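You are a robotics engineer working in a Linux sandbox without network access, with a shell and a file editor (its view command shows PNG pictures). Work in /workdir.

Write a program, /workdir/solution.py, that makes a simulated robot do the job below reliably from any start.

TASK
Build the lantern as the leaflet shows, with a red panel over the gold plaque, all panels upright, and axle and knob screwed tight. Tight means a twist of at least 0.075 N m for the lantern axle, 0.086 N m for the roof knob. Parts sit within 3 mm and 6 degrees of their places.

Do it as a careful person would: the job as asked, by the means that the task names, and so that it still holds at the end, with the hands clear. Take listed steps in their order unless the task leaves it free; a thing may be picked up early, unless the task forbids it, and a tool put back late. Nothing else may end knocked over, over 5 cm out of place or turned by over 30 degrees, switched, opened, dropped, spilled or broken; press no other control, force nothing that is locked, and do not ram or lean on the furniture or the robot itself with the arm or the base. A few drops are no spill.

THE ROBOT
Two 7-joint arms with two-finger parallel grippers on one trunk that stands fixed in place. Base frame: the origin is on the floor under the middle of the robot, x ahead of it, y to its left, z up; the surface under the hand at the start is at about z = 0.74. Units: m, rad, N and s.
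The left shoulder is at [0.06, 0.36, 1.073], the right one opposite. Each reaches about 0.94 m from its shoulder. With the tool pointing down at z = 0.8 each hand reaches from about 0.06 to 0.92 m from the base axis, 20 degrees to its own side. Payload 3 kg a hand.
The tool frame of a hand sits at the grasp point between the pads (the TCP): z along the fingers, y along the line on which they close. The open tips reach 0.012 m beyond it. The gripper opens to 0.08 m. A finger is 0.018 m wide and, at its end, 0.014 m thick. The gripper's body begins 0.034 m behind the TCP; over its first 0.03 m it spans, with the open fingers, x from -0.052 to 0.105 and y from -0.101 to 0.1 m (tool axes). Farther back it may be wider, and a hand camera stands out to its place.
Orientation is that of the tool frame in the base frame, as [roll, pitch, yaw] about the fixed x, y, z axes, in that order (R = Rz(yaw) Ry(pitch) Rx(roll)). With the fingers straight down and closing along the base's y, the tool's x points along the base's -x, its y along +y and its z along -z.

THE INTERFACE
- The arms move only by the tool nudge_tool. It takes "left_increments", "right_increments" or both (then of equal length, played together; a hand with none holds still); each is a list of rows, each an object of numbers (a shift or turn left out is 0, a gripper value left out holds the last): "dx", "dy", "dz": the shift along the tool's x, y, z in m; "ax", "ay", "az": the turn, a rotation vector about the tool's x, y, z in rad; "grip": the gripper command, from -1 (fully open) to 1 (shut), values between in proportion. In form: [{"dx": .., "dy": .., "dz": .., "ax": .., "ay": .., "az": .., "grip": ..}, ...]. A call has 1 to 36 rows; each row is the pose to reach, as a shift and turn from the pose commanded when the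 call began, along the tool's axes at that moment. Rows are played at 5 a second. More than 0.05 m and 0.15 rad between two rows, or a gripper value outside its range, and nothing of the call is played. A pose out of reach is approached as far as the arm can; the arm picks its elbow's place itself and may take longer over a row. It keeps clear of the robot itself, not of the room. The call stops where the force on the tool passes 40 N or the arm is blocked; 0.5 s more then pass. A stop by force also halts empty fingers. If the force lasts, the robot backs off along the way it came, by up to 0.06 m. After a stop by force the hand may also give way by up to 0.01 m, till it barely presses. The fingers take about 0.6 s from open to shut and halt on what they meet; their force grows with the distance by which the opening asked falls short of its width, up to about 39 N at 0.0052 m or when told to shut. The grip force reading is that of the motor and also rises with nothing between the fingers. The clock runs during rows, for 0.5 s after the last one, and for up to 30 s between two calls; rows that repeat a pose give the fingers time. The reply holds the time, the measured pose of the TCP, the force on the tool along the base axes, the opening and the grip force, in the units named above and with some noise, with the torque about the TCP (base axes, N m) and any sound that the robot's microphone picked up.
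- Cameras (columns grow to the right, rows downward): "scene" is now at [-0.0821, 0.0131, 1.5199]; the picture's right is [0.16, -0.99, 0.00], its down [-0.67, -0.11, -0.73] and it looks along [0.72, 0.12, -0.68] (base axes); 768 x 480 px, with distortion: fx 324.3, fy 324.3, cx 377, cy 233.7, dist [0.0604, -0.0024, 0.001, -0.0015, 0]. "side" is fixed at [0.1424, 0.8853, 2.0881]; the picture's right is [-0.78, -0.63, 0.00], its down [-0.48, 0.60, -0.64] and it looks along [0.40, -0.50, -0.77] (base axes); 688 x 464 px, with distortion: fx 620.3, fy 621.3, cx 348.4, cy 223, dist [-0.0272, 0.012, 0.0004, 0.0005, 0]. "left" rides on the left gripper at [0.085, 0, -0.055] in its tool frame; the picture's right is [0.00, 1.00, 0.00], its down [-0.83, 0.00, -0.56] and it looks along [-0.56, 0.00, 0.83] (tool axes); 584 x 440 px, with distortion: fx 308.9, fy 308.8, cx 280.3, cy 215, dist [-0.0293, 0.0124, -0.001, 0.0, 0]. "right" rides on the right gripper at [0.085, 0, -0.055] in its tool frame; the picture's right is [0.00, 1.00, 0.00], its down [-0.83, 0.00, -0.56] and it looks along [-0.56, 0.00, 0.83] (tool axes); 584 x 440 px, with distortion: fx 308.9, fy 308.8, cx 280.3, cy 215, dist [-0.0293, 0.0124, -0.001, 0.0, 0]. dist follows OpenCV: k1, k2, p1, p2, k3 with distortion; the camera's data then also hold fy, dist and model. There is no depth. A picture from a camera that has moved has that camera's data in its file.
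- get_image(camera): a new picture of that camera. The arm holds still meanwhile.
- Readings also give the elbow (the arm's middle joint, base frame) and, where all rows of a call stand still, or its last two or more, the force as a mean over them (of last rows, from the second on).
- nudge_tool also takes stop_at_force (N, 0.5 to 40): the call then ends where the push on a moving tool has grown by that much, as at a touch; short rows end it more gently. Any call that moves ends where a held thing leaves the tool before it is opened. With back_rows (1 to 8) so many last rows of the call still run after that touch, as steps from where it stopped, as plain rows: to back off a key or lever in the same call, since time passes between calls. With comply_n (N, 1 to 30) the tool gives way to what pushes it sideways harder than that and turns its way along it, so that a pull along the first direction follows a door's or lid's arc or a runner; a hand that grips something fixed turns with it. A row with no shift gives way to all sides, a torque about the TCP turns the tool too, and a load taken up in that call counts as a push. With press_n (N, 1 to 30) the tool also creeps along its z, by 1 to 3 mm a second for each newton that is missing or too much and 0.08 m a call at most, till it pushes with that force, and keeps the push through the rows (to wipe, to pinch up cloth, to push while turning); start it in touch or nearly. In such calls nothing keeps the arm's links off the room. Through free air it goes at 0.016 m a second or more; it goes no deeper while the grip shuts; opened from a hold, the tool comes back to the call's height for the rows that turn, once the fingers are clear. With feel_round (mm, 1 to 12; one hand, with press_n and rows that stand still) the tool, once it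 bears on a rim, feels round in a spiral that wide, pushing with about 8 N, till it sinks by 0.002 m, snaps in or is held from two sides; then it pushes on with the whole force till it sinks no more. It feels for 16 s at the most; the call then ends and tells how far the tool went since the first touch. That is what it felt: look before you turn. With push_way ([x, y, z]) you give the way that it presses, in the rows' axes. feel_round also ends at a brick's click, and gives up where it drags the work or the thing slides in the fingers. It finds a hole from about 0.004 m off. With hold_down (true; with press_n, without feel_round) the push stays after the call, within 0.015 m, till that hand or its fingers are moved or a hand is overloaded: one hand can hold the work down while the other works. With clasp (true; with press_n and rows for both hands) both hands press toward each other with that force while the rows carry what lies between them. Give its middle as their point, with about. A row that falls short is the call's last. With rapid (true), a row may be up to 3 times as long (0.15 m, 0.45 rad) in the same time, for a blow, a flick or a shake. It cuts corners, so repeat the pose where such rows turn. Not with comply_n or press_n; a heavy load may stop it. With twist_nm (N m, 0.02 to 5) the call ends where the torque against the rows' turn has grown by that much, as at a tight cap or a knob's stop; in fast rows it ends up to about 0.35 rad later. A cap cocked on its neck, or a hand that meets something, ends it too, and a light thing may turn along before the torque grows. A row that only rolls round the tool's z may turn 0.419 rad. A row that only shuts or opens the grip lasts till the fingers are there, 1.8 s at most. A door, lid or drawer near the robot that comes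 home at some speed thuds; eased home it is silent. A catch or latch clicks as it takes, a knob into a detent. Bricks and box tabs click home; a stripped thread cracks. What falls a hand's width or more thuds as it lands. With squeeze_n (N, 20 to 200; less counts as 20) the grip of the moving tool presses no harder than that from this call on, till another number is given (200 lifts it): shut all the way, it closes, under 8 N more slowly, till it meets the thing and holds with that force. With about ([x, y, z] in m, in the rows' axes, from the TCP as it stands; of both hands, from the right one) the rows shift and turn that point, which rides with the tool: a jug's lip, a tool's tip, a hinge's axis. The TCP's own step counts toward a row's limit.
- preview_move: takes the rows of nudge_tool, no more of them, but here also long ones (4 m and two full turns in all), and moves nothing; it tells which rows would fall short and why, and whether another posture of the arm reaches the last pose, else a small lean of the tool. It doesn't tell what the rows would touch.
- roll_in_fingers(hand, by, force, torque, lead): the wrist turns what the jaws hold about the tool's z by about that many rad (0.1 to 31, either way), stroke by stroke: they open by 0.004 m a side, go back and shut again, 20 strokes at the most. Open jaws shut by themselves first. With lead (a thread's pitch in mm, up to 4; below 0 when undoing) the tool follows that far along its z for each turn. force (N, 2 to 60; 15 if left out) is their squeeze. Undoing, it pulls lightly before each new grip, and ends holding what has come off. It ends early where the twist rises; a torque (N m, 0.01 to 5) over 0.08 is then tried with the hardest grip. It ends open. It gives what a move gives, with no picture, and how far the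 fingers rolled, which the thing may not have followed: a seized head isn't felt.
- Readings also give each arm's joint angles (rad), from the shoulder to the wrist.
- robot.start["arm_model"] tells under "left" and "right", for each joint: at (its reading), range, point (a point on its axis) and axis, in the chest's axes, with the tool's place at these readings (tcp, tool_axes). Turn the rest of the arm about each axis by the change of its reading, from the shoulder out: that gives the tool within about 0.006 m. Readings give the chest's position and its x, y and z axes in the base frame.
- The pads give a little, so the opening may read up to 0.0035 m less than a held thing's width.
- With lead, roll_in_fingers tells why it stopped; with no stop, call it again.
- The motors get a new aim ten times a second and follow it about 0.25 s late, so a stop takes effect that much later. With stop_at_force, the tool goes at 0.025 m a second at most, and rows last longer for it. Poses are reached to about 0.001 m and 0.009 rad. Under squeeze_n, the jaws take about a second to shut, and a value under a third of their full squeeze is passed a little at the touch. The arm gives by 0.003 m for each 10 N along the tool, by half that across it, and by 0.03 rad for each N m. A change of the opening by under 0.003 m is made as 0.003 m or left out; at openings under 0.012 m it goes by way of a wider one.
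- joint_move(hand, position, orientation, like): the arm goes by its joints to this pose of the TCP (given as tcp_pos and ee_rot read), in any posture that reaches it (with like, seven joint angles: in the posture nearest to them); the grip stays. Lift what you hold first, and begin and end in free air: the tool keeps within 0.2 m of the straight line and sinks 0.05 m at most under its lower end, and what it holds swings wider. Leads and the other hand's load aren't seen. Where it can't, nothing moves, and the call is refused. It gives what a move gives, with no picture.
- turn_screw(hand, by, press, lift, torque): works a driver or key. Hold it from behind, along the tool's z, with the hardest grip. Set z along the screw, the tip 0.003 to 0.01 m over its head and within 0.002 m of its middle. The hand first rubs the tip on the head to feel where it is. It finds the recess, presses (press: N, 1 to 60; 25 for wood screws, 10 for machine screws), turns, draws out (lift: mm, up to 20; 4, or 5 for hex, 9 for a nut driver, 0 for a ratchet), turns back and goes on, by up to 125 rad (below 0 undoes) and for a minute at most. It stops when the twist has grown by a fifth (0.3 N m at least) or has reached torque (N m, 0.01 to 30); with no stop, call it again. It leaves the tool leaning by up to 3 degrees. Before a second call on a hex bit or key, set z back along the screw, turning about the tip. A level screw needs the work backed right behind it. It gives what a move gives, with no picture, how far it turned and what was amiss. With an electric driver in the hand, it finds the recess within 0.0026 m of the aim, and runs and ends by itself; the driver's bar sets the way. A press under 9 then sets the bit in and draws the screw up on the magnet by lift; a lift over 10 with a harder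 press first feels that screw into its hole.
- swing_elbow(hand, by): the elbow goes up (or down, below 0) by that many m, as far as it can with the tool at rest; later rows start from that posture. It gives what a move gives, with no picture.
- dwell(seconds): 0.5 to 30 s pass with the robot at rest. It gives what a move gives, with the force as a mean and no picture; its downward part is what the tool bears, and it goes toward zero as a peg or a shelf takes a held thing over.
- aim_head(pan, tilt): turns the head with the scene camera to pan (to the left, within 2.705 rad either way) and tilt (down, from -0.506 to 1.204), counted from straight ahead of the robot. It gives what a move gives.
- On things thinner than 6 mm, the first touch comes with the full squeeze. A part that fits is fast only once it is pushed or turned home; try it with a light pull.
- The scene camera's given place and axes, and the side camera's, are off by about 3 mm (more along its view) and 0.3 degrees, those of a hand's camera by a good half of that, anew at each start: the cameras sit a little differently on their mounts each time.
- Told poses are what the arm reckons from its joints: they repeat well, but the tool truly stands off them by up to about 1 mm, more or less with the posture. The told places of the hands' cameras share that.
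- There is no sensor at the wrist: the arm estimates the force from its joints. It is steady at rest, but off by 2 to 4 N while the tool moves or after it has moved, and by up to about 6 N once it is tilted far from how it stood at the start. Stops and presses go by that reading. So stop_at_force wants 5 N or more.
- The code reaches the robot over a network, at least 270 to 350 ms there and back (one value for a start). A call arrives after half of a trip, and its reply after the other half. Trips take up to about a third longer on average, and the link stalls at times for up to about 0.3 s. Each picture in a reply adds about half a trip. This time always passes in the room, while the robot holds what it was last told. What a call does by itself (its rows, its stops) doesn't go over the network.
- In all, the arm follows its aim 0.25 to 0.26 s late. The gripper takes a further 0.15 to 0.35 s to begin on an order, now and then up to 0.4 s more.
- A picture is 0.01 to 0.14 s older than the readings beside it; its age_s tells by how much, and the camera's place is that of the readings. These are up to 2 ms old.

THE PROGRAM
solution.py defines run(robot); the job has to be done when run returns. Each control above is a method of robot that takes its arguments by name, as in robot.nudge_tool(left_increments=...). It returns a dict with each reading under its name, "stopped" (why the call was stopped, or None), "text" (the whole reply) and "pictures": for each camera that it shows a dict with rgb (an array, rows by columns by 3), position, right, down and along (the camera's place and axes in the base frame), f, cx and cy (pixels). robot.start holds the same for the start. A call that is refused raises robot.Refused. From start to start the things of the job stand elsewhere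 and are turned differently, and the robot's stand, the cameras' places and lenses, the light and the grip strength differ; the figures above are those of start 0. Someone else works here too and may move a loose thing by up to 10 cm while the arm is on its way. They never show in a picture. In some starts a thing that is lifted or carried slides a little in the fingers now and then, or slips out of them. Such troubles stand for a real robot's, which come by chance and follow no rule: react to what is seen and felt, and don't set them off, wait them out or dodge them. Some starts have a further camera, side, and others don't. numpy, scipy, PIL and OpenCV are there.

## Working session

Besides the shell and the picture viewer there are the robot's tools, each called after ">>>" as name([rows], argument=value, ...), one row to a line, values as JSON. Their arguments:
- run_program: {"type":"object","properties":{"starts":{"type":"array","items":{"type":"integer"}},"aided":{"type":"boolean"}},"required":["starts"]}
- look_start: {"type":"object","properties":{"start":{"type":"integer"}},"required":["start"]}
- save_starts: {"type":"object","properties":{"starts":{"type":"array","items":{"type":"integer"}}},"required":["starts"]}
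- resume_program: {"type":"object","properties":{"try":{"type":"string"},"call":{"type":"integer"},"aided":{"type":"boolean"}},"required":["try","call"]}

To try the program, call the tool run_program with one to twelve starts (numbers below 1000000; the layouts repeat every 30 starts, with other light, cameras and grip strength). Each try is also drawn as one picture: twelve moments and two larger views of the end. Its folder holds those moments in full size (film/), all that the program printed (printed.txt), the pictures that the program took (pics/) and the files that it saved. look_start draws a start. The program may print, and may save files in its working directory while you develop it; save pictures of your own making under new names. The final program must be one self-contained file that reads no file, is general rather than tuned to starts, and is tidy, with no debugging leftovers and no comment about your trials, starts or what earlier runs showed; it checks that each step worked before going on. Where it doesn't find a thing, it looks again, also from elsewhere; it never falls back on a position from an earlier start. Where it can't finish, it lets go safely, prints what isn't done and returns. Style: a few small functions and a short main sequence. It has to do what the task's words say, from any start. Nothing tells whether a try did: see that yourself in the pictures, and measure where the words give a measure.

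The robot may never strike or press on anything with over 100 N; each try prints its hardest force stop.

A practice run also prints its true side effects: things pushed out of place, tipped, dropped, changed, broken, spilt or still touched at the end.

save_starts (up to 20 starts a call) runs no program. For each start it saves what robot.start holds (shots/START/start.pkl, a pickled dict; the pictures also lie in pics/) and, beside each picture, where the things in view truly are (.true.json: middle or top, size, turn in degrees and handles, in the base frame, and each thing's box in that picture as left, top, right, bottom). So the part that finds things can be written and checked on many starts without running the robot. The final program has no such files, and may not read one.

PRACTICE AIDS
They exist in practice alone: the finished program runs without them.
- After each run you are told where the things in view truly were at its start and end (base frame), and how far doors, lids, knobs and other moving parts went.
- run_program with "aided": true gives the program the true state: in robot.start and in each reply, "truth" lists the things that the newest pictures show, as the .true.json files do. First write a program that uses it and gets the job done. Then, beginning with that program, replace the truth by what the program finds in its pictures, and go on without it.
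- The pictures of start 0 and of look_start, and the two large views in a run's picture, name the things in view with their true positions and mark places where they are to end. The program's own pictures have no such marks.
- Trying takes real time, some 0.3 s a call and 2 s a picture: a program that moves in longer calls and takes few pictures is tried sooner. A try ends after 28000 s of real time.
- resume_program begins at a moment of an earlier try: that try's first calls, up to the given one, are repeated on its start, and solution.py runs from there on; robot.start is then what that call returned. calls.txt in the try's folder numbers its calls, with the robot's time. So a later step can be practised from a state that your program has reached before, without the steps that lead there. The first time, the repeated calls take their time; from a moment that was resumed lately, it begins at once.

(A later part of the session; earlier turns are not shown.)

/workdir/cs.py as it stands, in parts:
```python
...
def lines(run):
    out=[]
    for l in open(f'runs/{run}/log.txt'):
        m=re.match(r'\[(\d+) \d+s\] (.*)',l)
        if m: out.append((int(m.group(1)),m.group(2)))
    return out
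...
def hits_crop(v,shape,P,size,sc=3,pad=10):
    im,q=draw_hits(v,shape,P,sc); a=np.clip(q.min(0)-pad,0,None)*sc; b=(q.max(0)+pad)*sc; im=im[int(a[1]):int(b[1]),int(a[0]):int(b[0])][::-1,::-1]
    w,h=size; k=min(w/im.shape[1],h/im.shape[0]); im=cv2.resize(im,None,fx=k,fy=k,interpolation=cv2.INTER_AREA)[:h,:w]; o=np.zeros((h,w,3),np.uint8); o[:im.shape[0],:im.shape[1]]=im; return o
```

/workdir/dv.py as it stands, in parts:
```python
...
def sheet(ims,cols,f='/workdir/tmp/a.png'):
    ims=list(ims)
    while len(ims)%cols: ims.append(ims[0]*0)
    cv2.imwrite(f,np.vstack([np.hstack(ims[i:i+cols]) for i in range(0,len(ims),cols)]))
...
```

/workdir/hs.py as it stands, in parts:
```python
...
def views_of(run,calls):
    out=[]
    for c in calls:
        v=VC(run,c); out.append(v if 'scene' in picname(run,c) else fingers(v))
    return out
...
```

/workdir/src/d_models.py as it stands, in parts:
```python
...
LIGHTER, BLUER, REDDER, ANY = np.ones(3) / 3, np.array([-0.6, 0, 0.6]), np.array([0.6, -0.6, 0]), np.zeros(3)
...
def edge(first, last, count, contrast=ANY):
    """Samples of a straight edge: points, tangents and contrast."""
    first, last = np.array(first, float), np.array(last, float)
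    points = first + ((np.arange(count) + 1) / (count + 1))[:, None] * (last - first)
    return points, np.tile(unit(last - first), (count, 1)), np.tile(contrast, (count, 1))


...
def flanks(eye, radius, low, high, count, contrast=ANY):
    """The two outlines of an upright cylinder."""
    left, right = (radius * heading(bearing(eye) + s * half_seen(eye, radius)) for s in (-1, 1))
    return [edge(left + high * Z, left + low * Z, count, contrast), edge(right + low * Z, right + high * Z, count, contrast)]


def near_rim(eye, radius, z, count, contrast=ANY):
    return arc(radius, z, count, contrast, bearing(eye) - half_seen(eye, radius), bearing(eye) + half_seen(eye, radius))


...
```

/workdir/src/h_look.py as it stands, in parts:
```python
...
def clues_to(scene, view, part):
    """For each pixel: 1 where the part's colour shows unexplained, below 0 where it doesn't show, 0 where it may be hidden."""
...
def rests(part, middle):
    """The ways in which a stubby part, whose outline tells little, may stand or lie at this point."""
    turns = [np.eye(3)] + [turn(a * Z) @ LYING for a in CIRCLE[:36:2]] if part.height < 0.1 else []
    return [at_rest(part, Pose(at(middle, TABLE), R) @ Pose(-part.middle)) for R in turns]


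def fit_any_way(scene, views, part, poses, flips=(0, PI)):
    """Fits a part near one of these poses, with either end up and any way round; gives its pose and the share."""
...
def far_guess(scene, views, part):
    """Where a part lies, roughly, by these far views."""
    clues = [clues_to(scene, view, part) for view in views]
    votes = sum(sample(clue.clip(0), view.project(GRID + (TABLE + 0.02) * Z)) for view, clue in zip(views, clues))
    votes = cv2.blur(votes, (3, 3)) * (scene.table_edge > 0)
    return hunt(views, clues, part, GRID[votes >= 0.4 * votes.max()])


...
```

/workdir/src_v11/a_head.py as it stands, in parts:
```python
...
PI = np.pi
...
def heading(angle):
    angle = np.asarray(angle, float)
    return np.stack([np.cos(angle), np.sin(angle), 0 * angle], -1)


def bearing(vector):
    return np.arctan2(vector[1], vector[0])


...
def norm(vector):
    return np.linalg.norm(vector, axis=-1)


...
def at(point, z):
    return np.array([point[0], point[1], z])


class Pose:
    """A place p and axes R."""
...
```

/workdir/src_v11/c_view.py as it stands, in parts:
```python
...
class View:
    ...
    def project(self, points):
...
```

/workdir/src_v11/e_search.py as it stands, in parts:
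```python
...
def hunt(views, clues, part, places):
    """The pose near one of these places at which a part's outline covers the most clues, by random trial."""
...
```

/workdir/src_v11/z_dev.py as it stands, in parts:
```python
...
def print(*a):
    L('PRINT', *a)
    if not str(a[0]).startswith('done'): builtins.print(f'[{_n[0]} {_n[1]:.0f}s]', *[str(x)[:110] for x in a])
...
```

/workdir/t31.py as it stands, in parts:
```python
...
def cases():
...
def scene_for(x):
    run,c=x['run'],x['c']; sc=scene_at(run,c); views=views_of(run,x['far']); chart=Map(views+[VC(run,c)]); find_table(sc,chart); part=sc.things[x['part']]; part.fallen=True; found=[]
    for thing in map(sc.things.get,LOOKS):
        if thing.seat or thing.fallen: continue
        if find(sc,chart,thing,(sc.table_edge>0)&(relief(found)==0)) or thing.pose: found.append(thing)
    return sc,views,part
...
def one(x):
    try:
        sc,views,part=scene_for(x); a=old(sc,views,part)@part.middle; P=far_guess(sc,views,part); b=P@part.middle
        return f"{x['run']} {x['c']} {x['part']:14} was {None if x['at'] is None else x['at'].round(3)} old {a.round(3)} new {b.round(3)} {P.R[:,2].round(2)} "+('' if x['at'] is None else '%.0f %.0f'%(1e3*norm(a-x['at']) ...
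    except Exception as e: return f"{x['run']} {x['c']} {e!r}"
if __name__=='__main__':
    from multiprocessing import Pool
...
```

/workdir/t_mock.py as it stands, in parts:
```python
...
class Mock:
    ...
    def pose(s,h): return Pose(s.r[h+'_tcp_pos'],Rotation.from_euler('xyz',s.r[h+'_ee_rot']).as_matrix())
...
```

```bash
cd /workdir && W=190 ./l 035_start220 93 106 '.' | grep -v "pic " | cut -c1-190; cat > t81.py <<'E'
# regression of the close part of locate
from t31 import *
from cs import lines
def one(x):
    try:
        if x['at'] is None or len(x['close'])<2: return None
        sc,far,part=scene_for(x); res=[]
        for k in range(0,len(x['close']),3):
            views=views_of(x['run'],x['close'][k:k+3])
            if not all(30<a<550 and 30<b<410 for v in views for a,b in [v.project(x['at'])]): continue
            part.pose=Pose(x['at']-part.middle+.008*X); o=hunt(views,[clues_to(sc,v,part) for v in views],part,(part.pose@part.middle)[None])
            P,s=fit_any_way(sc,views,part,[o,part.pose]+rests(part,o@part.middle)); res.append(f"{1e3*norm(P@part.middle-x['at']):.1f}mm {s:.2f} {P.R[:,2].round(1)}"); break
        old=[l for c,l in lines(x['run']) if c>x['c'] and 'located' in l][0]
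        return f"{x['run']} {x['c']} {x['part']:14} {res} | {old[old.index('axis'):]}"
    except Exception as e: return f"{x['run']} {x['c']} {e!r}"
if __name__=='__main__':
    from multiprocessing import Pool
    import collections
    n=collections.Counter(); C=[]
    for x in cases():
        key=(x['run'],x['part']); n[key]+=1
        if n[key]==1 and x['at'] is not None: C.append(x)
    print(len(C))
    for r in Pool(2).imap(one,C):
        if r: print(r,flush=True)
E
timeout 500 python t81.py
```

```text
[93 353s] fit st drum [.49 .1387 .7397] d [2.8 -1.3 -.3] [0 0 0] share .66
[93 353s] fit st drum [.4901 .1387 .7396] d [2.8 -1.3 -.4] [0 0 0] share .65
[94 357s] nudge l 2 {sf: 10} [.4897 .139 .7995] F [-.1 5.2 1.1] o .0735 .0 q [.2 .4 .2 2.4 -.2 .3 .1]
[95 357s] fit st drum [.4901 .1384 .7394] d [0 -.3 -.2] [0 0 0] share .65
[95 357s] fit st drum [.4903 .1383 .7392] d [.2 -.4 -.5] [0 0 0] share .66
[96 360s] nudge l 1 {squeeze_n: 20} [.4898 .1387 .7997] F [-.2 5.6 -.1] o .0532 18.2 q [.2 .4 .2 2.4 -.2 .4 .1]
[97 366s] nudge l 29 [.6334 .0003 1.0397] F [-.1 4.4 -1.3] o .0531 18.2 q [.3 .4 .3 1.6 -.2 1.1 -.1]
[98 366s] fit see_held drum [.6342 -.0004 .9795] d [.2 -.2 0] [-1 -2 0] share .39
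[98 366s] fit see_lantern <lambda> [.6334 -.0002 .7402] d [-.3 -.6 .2] [0 0 0] share .96
[99 368s] nudge l 1 [.6297 .0032 1.0431] F [.6 4.6 -1.1] o .0531 17.6 q [.3 .4 .3 1.6 -.1 1.1 -.1]
[100 368s] fit see_held drum [.6328 -.0002 .9792] d [0 -.1 -.3] [2 3 -1] share .63
[100 368s] fit see_lantern <lambda> [.6336 -.0002 .7403] d [.3 0 .3] [0 0 0] share .99
[101 370s] nudge l 1 [.6301 .0026 1.018] F [.7 3.3 1.1] o .0531 18.2 q [.3 .4 .3 1.7 -.2 1 -.1]
[102 377s] nudge l 27 {sf: 8} [.6305 .0023 .9259] F [-1.2 3.6 -1.3] o .0531 17.3 q [.3 .5 .3 1.7 -.2 .9 -.1]
[103 378s] nudge l 1 [.6305 .0023 .9259] F [-1.9 4.1 -1.4] o .0711 .0 q [.3 .5 .3 1.7 -.2 .9 -.1]
[104 379s] nudge l 2 [.6299 .0034 .9965] F [.2 5.0 -3.7] o .0711 .1 q [.3 .4 .3 1.7 -.2 1 -.1]
[105 379s] fit height_over_seat drum [.633 .0001 .8] d [-.6 .2 -4] [0 -1 0] share .53
[105 379s] fit height_over_seat drum [.6323 .0016 .8049] d [-1.2 1.7 -7.1] [-2 -1 0] share .39
[105 379s] fit height_over_seat drum [.6336 -.0005 .8199] d [.1 -.3 -.1] [0 0 0] share .22
[105 379s] fit height_over_seat drum [.6337 -.0004 .8293] d [.1 -.3 .3] [0 0 0] share .17
[105 379s] fit height_over_seat drum [.6338 -.0006 .8382] d [.2 -.4 .2] [0 0 0] share .15
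[105 379s] PRINT done: drum
[105 379s] plan post 1 left [0 0 .127] .0235 twists .56 -.12 stretch .422 .510 cost .4 .1 lean .00 [.5499 .0173 .75] .0s
[105 379s] > take post 1 left
[106 385s] nudge l 15 [.5674 .3335 .9315] F [-.5 3.9 -1.0] o .0416 .1 q [0 .1 0 2.4 0 .7 .6]
40
028_start102 37 knob           ['1.9mm 0.65 [1.  0.2 0. ]'] | axis [0.98 0.19 0.  ]
028_start79 75 knob           ['1.6mm 0.90 [ 0.9 -0.3 -0. ]'] | axis [ 0.95 -0.32 -0.  ]
028_start90 135 drum           ['1.0mm 0.79 [-0. -0.  1.]'] | axis [ 0. -0.  1.]
029_start120 289 yellow panel 1 ['1.4mm 0.69 [ 0.  -0.2  1. ]'] | axis [ 0.02 -0.17  0.98]
029_start132 133 post 1         ['0.4mm 0.86 [0. 0. 1.]'] | axis [0.   0.01 1.  ]
029_start132 216 post 4         ['1.0mm 0.77 [0. 1. 0.]'] | axis [0.04 1.   0.  ]
031_start107 34 drum           ['0.9mm 0.83 [-0.  0.  1.]'] | axis [-0.  0.  1.]
031_start107 77 lamp           ['1.4mm 0.87 [0. 0. 1.]'] | axis [ 0. -0.  1.]
031_start117 35 drum           ['0.9mm 0.79 [-0.  0.  1.]'] | axis [-0. -0.  1.]
031_start117 81 lamp           ['1.1mm 0.93 [-0. -0.  1.]'] | axis [0. 0. 1.]
031_start117 132 axle           ['2.7mm 0.61 [ 0. -0.  1.]'] | axis [-0. -0.  1.]
031_start91 73 axle           ['12.3mm 0.54 [0. 0. 1.]'] | axis [-0.    0.01  1.  ]
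031_start91 170 lamp           ['0.3mm 0.93 [-0. -0.  1.]'] | axis [0.27 0.12 0.96]
031_start91 262 drum           ['0.7mm 0.84 [-0.  0.  1.]'] | axis [0. 0. 1.]
031_start98 65 axle           ['4.6mm 0.44 [-0.1  0.  -1. ]'] | axis [-0.  0.  1.]
032_start139 32 drum           ['1.6mm 0.69 [-0.  0.  1.]'] | axis [-0. -0.  1.]
032_start139 179 post 3         ['0.9mm 0.79 [ 1.   0.2 -0. ]'] | axis [0.98 0.22 0.  ]
032_start139 273 post 4         ['0.3mm 0.81 [-0. -0.  1.]'] | axis [-0.01  0.    1.  ]
032_start139 353 red panel 1    ['19.3mm 0.12 [-0.  0. -1.]'] | axis [0.04 0.01 1.  ]
032_start139 388 red panel 2    ['2.4mm 0.74 [0. 0. 1.]'] | axis [0.04 0.01 1.  ]
032_start139 423 red panel 3    ['0.7mm 0.70 [0.1 0.  1. ]'] | axis [0.09 0.02 1.  ]
032_start150 48 knob           ['1.7mm 0.74 [ 0.8 -0.6  0. ]'] | axis [ 0.75 -0.66 -0.  ]
032_start150 122 axle           ['5.0mm 0.40 [-0.4  0.9  0.1]'] | axis [ 0.36 -0.93  0.  ]
032_start150 334 red panel 1    ['14.1mm 0.15 [-0.1  0.   1. ]'] | axis [0.03 0.01 1.  ]
032_start152 48 knob           ['0.9mm 0.79 [-0.6 -0.8 -0. ]'] | axis [-0.59 -0.81 -0.  ]
032_start162 47 knob           ['1.1mm 0.90 [-1.  0.  0.]'] | axis [-1.    0.04  0.  ]
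032_start162 222 axle           ['2.8mm 0.60 [0. 0. 1.]'] | axis [-0. -0.  1.]
032_start162 386 post 1         ['0.4mm 0.84 [0. 0. 1.]'] | axis [0. 0. 1.]
033_start183 258 yellow panel 1 ['2.0mm 0.64 [0.1 0.  1. ]'] | axis [ 0.06 -0.01  1.  ]
033_start183 310 yellow panel 2 ['6.8mm 0.36 [-0. -0.  1.]'] | axis [-0.02 -0.02  1.  ]
033_start185 47 knob           ['1.8mm 0.91 [0.2 1.  0. ]'] | axis [ 0.25  0.97 -0.  ]
033_start185 147 lamp           ['1.6mm 0.90 [-0.  0.  1.]'] | axis [-0.  0.  1.]
033_start185 209 post 1         ['0.5mm 0.81 [0. 0. 1.]'] | axis [0.01 0.   1.  ]
033_start185 373 red panel 1    ['2.1mm 0.61 [0.1 0.  1. ]'] | axis [0.09 0.01 1.  ]
033_start189 60 knob           ['0.9mm 0.75 [ 0.6 -0.8 -0. ]'] | axis [ 0.65 -0.76 -0.  ]
033_start189 410 roof           ['0.9mm 0.85 [-0. -0.  1.]'] | axis [0. 0. 1.]
035_start216 84 axle           ['0.5mm 0.65 [0. 0. 1.]'] | axis [ 0. -0.  1.]
```

```bash
cd /workdir && W=170 ./l 032_start150 122 135 'axle|hunt|located' | cut -c1-170 | head -20; cat > t82.py <<'E'
from t31 import *
from cs import lines,hits_crop
ims=[]
for x in cases():
    if x['part']=='axle' and x['at'] is not None and x['at'][2]<.8:
        sc,far,part=scene_for(x); F=far_guess(sc,far,part); views=views_of(x['run'],x['close'][:3]); part.pose=F
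        o=hunt(views,[clues_to(sc,v,part) for v in views],part,(part.pose@part.middle)[None]); print(x['run'],x['c'],x['at'],'far',F@part.middle,F.R[:,2].round(2),'hunt',o@part.middle,o.R[:,2].round(2))
        for flips in((0,),(PI,),(0,PI)):
            P,s=fit_any_way(sc,views,part,[o,part.pose],flips); print(P@part.middle,P.R[:,2].round(2),round(s,2))
            if len(flips)==1: ims+=[hits_crop(v,part.shape,P,(430,330),3,14) for v in views]
sheet(ims,3)
E
timeout 300 python t82.py
```

```text
[122 314s] > locate axle
[122 314s] > hunt axle
[122 314s] hunt [.7154 .1714 .7475] [.38 -.93 -.03]
[130 344s] > hunt axle
[130 344s] hunt [.7169 .1764 .7504] [.4 -.92 .01]
[130 344s] > fit_any_way axle
[130 344s] fit fit_any_way axle [.6816 .2645 .7513] d [0 0 -.9] [-20 -8 11] share .37
[130 344s] fit fit_any_way axle [.6836 .2647 .7486] d [2 .2 -2.7] [-25 -10 -19] share .37
031_start107 137 [ 0.9799 -0.2519  0.747 ] far [0.5731 0.0935 0.8339] [-0.01  0.02  1.  ] hunt [0.5745 0.0986 0.834 ] [-0.05 -0.04  1.  ]
[0.5731 0.0935 0.8339] [-0.01  0.02  1.  ] 0.0Traceback (most recent call last):
  File "/workdir/t82.py", line 10, in <module>
    if len(flips)==1: ims+=[hits_crop(v,part.shape,P,(430,330),3,14) for v in views]
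                            ~~~~~~~~~^^^^^^^^^^^^^^^^^^^^^^^^^^^^^^^
  File "/workdir/cs.py", line 69, in hits_crop
    w,h=size; k=min(w/im.shape[1],h/im.shape[0]); im=cv2.resize(im,None,fx=k,fy=k,interpolation=cv2.INTER_AREA)[:h,:w]; o=np.zeros((h,w,3),np.uint8); o[:im.shape[0],:im.shape[1]]=im; return o
                    ~^~~~~~~~~~~~
ZeroDivisionError: division by zero
```

View /workdir/tmp/a.png

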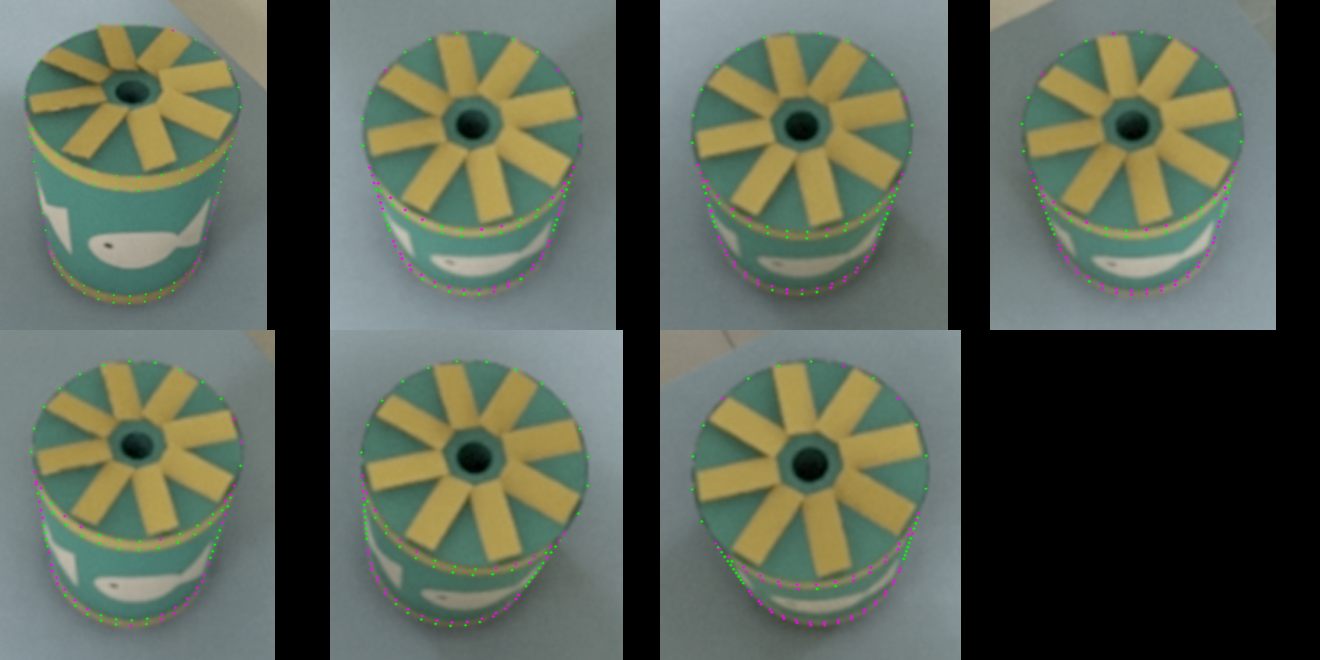

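```bash
cd /workdir && sed -i "s/if x\['part'\]=='axle' and/if '150' in x['run'] and x['part']=='axle' and/" t82.py && timeout 300 python t82.py
```

```text
032_start150 122 [0.7174 0.1772 0.747 ] far [0.7128 0.173  0.7512] [ 0.38 -0.92 -0.07] hunt [0.7165 0.1766 0.7485] [ 0.39 -0.92  0.  ]
[0.7125 0.177  0.7415] [ 0.39 -0.91 -0.15] 0.48
[0.7203 0.1748 0.7502] [-0.4   0.91  0.07] 0.4
[0.7125 0.177  0.7415] [ 0.39 -0.91 -0.15] 0.48
```

View /workdir/tmp/a.png

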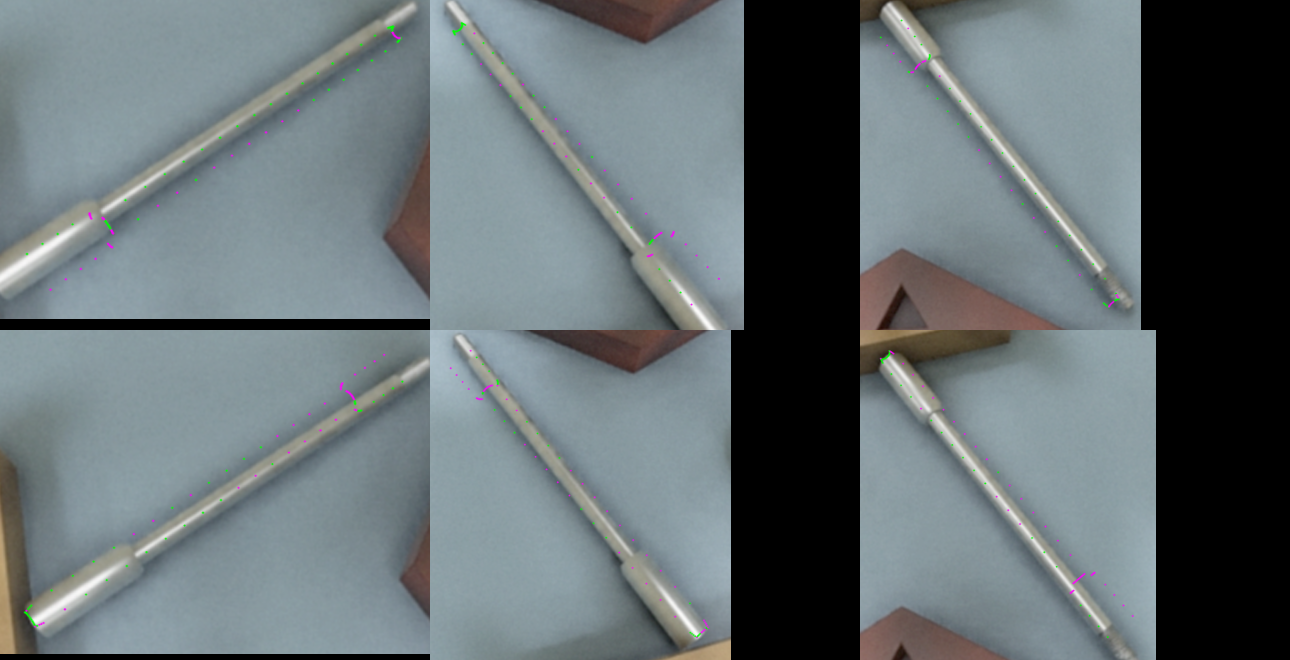

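```bash
cd /workdir && cat > t83.py <<'E'
from t31 import *
from cs import lines,hits_crop,fitline
ims=[]; old=axle_shape
def mk(con,r=0):
    def sh(eye):
        if norm(eye[:2])<eye[2]: return old(eye)
        return flanks(eye,0.0068-r,0.001,0.04,14,con)+flanks(eye,0.0039-r,0.045,0.17,20,con)+[edge(at(.0068*heading(bearing(eye)+PI/2),z),at(.0068*heading(bearing(eye)-PI/2),z),0,con) for z in(0,)]+([near_rim(eye,.0068,0,10,ANY)])
    return sh
x=[x for x in cases() if '150' in x['run'] and x['part']=='axle'][0]
sc,far,part=scene_for(x); F=far_guess(sc,far,part); views=views_of(x['run'],x['close'][:3]); part.pose=F
o=hunt(views,[clues_to(sc,v,part) for v in views],part,(part.pose@part.middle)[None]); print(o@part.middle,o.R[:,2])
for name,sh in(('any',mk(ANY)),('bluer',mk(BLUER)),('bluer2',mk(2*BLUER)),('bluer2r',mk(2*BLUER,.0005))):
    part.shape=sh
    for flips in((0,),(PI,)):
        P,s=fit_any_way(sc,views,part,[o,part.pose],flips); print(name,P@part.middle,P.R[:,2].round(2),round(s,2))
        if flips==(0,): ims+=[hits_crop(v,part.shape,P,(430,260),3,14) for v in views]
sheet(ims,3)
E
timeout 300 python t83.py; W=170 ./l 032_start150 130 175 'axle|> |PRINT' | cut -c1-170 | head -30; grep -l "lying\|hand_over" runs/*/log.txt
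```

```text
[0.7165 0.1766 0.7485] [ 0.3907 -0.9205  0.0021]
any [0.7198 0.1762 0.7441] [ 0.36 -0.93  0.05] 0.64
any [0.7143 0.1765 0.7393] [-0.41  0.9   0.14] 0.44
bluer [0.7175 0.1738 0.7455] [ 0.36 -0.93 -0.01] 0.29
bluer [0.7174 0.1757 0.7432] [-0.35  0.92  0.14] 0.16
bluer2 [0.7175 0.1738 0.7454] [ 0.35 -0.93 -0.01] 0.49
bluer2 [0.7179 0.1754 0.743 ] [-0.36  0.92  0.16] 0.31
bluer2r [0.7181 0.1741 0.7464] [ 0.36 -0.93  0.01] 0.58
bluer2r [0.7162 0.18   0.7448] [-0.35  0.93  0.13] 0.33
[130 344s] > hunt axle
[130 344s] > fit_any_way axle
[130 344s] fit fit_any_way axle [.6816 .2645 .7513] d [0 0 -.9] [-20 -8 11] share .37
[130 344s] fit fit_any_way axle [.6836 .2647 .7486] d [2 .2 -2.7] [-25 -10 -19] share .37
[136 361s] > hunt axle
[136 361s] > fit_any_way axle
[136 361s] fit fit_any_way axle [.7299 .1675 .752] d [0 -.1 .8] [-11 -6 -1] share .28
[136 361s] fit fit_any_way axle [.7299 .1674 .7522] d [0 -.1 .2] [-5 -3 0] share .28
[136 361s] plan axle left [-.0016 .0094 .031] .0135 twists -1.01 -1.01 stretch .543 .543 cost 4.3 4.3 lean .17 [.6836 .2647 .747] .1s
[136 361s] > take axle left
[138 371s] fit st axle [.6824 .2696 .7467] d [-1.2 4.9 -.3] [8 3 -11] share .46
[138 371s] fit st axle [.6791 .2766 .747] d [-4.5 12 0] [-1 -1 -7] share .48
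[140 374s] fit st axle [.6818 .2695 .7467] d [-.5 -.1 0] [0 0 3] share .32
[140 374s] fit st axle [.6799 .2744 .7466] d [-2.5 4.8 -.1] [0 0 5] share .31
[141 376s] > hand_over left
[144 388s] > fit_any_way axle
[144 388s] fit fit_any_way axle [.6 .0703 .9481] d [.2 .2 .1] [1 -2 0] share .65
[144 388s] fit fit_any_way axle [.6003 .0705 .9482] d [.3 .1 .1] [1 -2 0] share .65
[144 388s] > take axle right
[146 391s] fit st axle [.6005 .0702 .9482] d [.2 -.2 0] [-2 -1 -1] share .63
[146 391s] fit st axle [.6006 .0702 .9482] d [.3 -.2 0] [-2 -1 -1] share .63
[148 395s] fit st axle [.6003 .07 .9482] d [-.2 -.2 0] [-1 -2 -1] share .76
[148 395s] fit st axle [.5994 .0697 .9484] d [-1.2 -.6 .2] [0 0 0] share .72
[158 423s] fit see_held axle [.6468 .0255 .7917] d [1.3 .6 1.4] [2 -5 0] share .79
[158 423s] fit see_held axle [.6459 .0251 .7933] d [.5 .2 3] [1 -2 0] share .86
[168 438s] fit fit_axle axle [.6454 .0258 .7648] d [.1 0 2.8] [6 1 0] share .75
[168 438s] > screw axle
[172 446s] fit height_over_seat axle [.6457 .0252 .7651] d [.4 -.6 3.1] [3 -1 0] share .80
[172 446s] fit height_over_seat axle [.6456 .0249 .7668] d [.2 -.9 -3.2] [1 0 0] share .74
[172 446s] fit height_over_seat axle [.6457 .0244 .7676] d [.3 -1.4 -10.4] [-2 0 0] share .64
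runs/027_start70/log.txt
runs/027_start71/log.txt
runs/027_start72/log.txt
runs/029_start132/log.txt
runs/031_start117/log.txt
runs/032_start139/log.txt
runs/032_start150/log.txt
```

View /workdir/tmp/a.png

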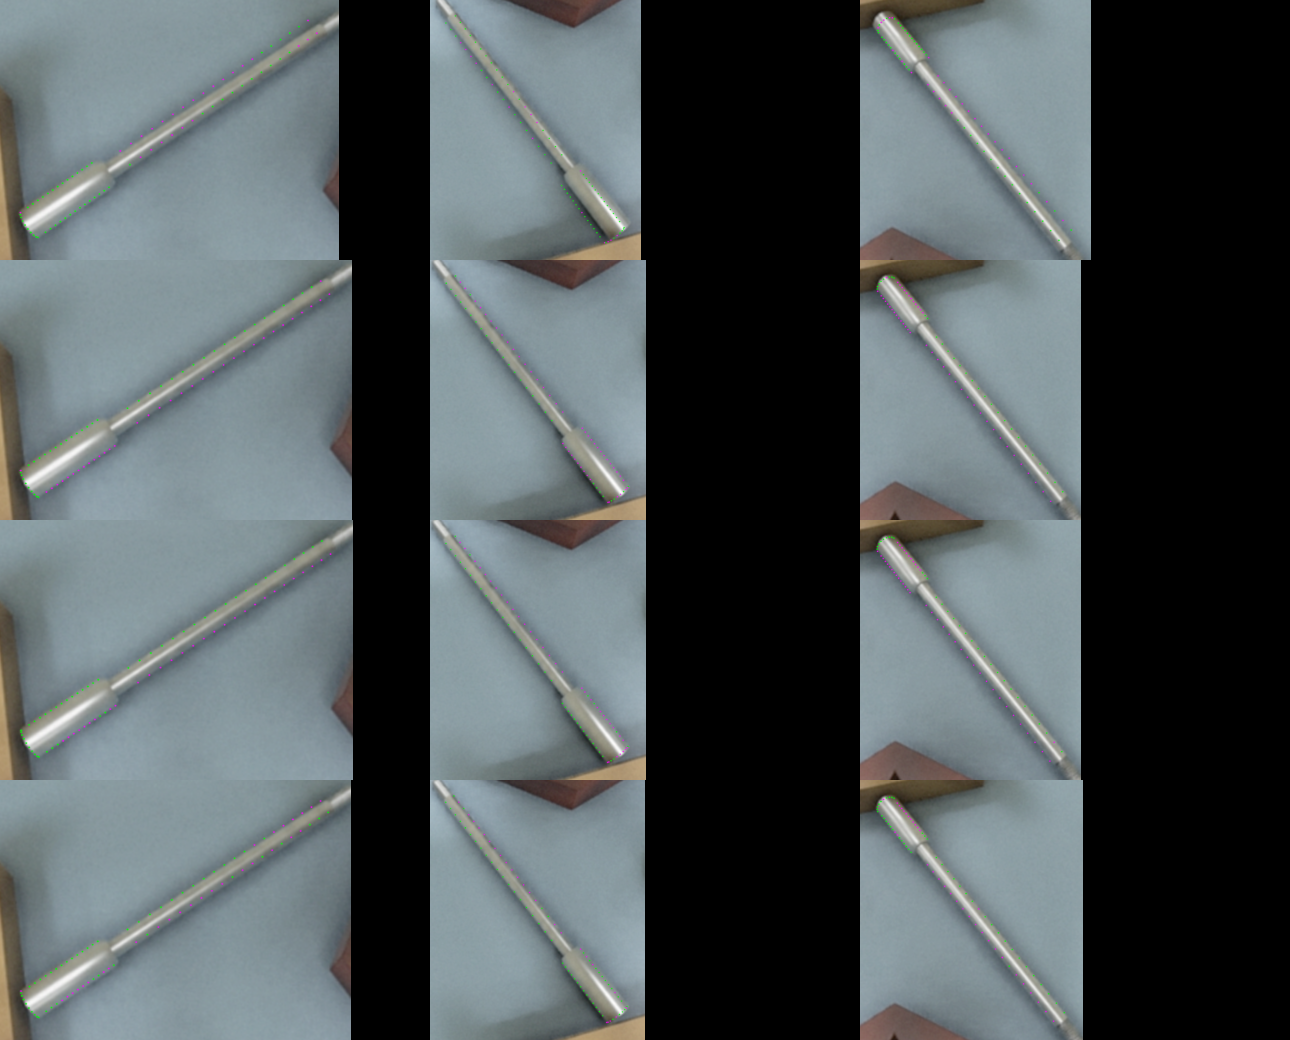

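```bash
cd /workdir && grep -n "def axle_shape" -A 25 src/d_models.py && cat t83.py | head -60
```

```text
70:def axle_shape(eye):
71-    shoulder = [arc(0.0068, 0.041, 6, ANY, bearing(eye) + first, bearing(eye) + first + 0.75) for first in (1.6, -2.35)]
72-    shoulder.append(arc(0.0039, 0.0433, 14, LIGHTER, bearing(eye) - 1, bearing(eye) + 1))
73-    chamfer = [edge(at(0.0029 * side, 0.1875), at(0.0037 * side, 0.184), 4) for side in heading(bearing(eye) + np.array([PI, -PI]) / 2)]
74-    return shoulder + chamfer + flanks(eye, 0.0068, 0.012, 0.04, 4) + flanks(eye, 0.0039, 0.045, 0.185, 16) + [far_rim(eye, 0.0029, 0.1875, 14)]
75-
76-
77-def lamp_shape(eye):
78-    return flanks(eye, 0.027, 0, 0.02, 5) + [near_rim(eye, 0.027, 0, 16), far_rim(eye, 0.027, 0.02, 20),
79-                                             near_rim(eye, 0.027, 0.02, 10), arc(0.0077, 0.02, 12, LIGHTER)]
80-
81-
82-def drum_shape(eye):
83-    steep = norm(eye[:2]) < 0.55 * eye[2]  # the gold bands then are too thin to show
84-    rims = ((0, 0), (0.07, 0)) if steep else ((0, -1), (0.0058, 1), (0.0645, -1), (0.07, 1))
85-    return [near_rim(eye, 0.0287, z, 14, s * GOLDEN) for z, s in rims] + flanks(eye, 0.0287, 0.005, 0.064, 10) + [far_rim(eye, 0.0287, 0.07, 14)]
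86-
87-
88-def post_shape(eye):
89-    parts = flanks(eye, 0.0118, 0.014, 0.13, 24, LIGHTER) + [near_rim(eye, 0.0118, 0.0133, 8, LIGHTER)]
90-    from_above = eye[2] > 0.139 + 0.2 * norm(eye[:2])
91-    for groove in SIXTHS[::2]:
92-        ends, inner = (groove + 0.45, groove + 1.644), 0.0055 * heading(groove + PI / 3) + 0.139 * Z
93-        if from_above:
94-            parts += [arc(0.0109, 0.139, 5, ANY, *ends)] + [edge(inner, at(0.0109 * heading(a), 0.139), 3) for a in ends]
95-        for s in (1, -1):
from t31 import *
from cs import lines,hits_crop,fitline
ims=[]; old=axle_shape
def mk(con,r=0):
    def sh(eye):
        if norm(eye[:2])<eye[2]: return old(eye)
        return flanks(eye,0.0068-r,0.001,0.04,14,con)+flanks(eye,0.0039-r,0.045,0.17,20,con)+[edge(at(.0068*heading(bearing(eye)+PI/2),z),at(.0068*heading(bearing(eye)-PI/2),z),0,con) for z in(0,)]+([near_rim(eye,.0068,0,10,ANY)])
    return sh
x=[x for x in cases() if '150' in x['run'] and x['part']=='axle'][0]
sc,far,part=scene_for(x); F=far_guess(sc,far,part); views=views_of(x['run'],x['close'][:3]); part.pose=F
o=hunt(views,[clues_to(sc,v,part) for v in views],part,(part.pose@part.middle)[None]); print(o@part.middle,o.R[:,2])
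for name,sh in(('any',mk(ANY)),('bluer',mk(BLUER)),('bluer2',mk(2*BLUER)),('bluer2r',mk(2*BLUER,.0005))):
    part.shape=sh
    for flips in((0,),(PI,)):
        P,s=fit_any_way(sc,views,part,[o,part.pose],flips); print(name,P@part.middle,P.R[:,2].round(2),round(s,2))
        if flips==(0,): ims+=[hits_crop(v,part.shape,P,(430,260),3,14) for v in views]
sheet(ims,3)
```

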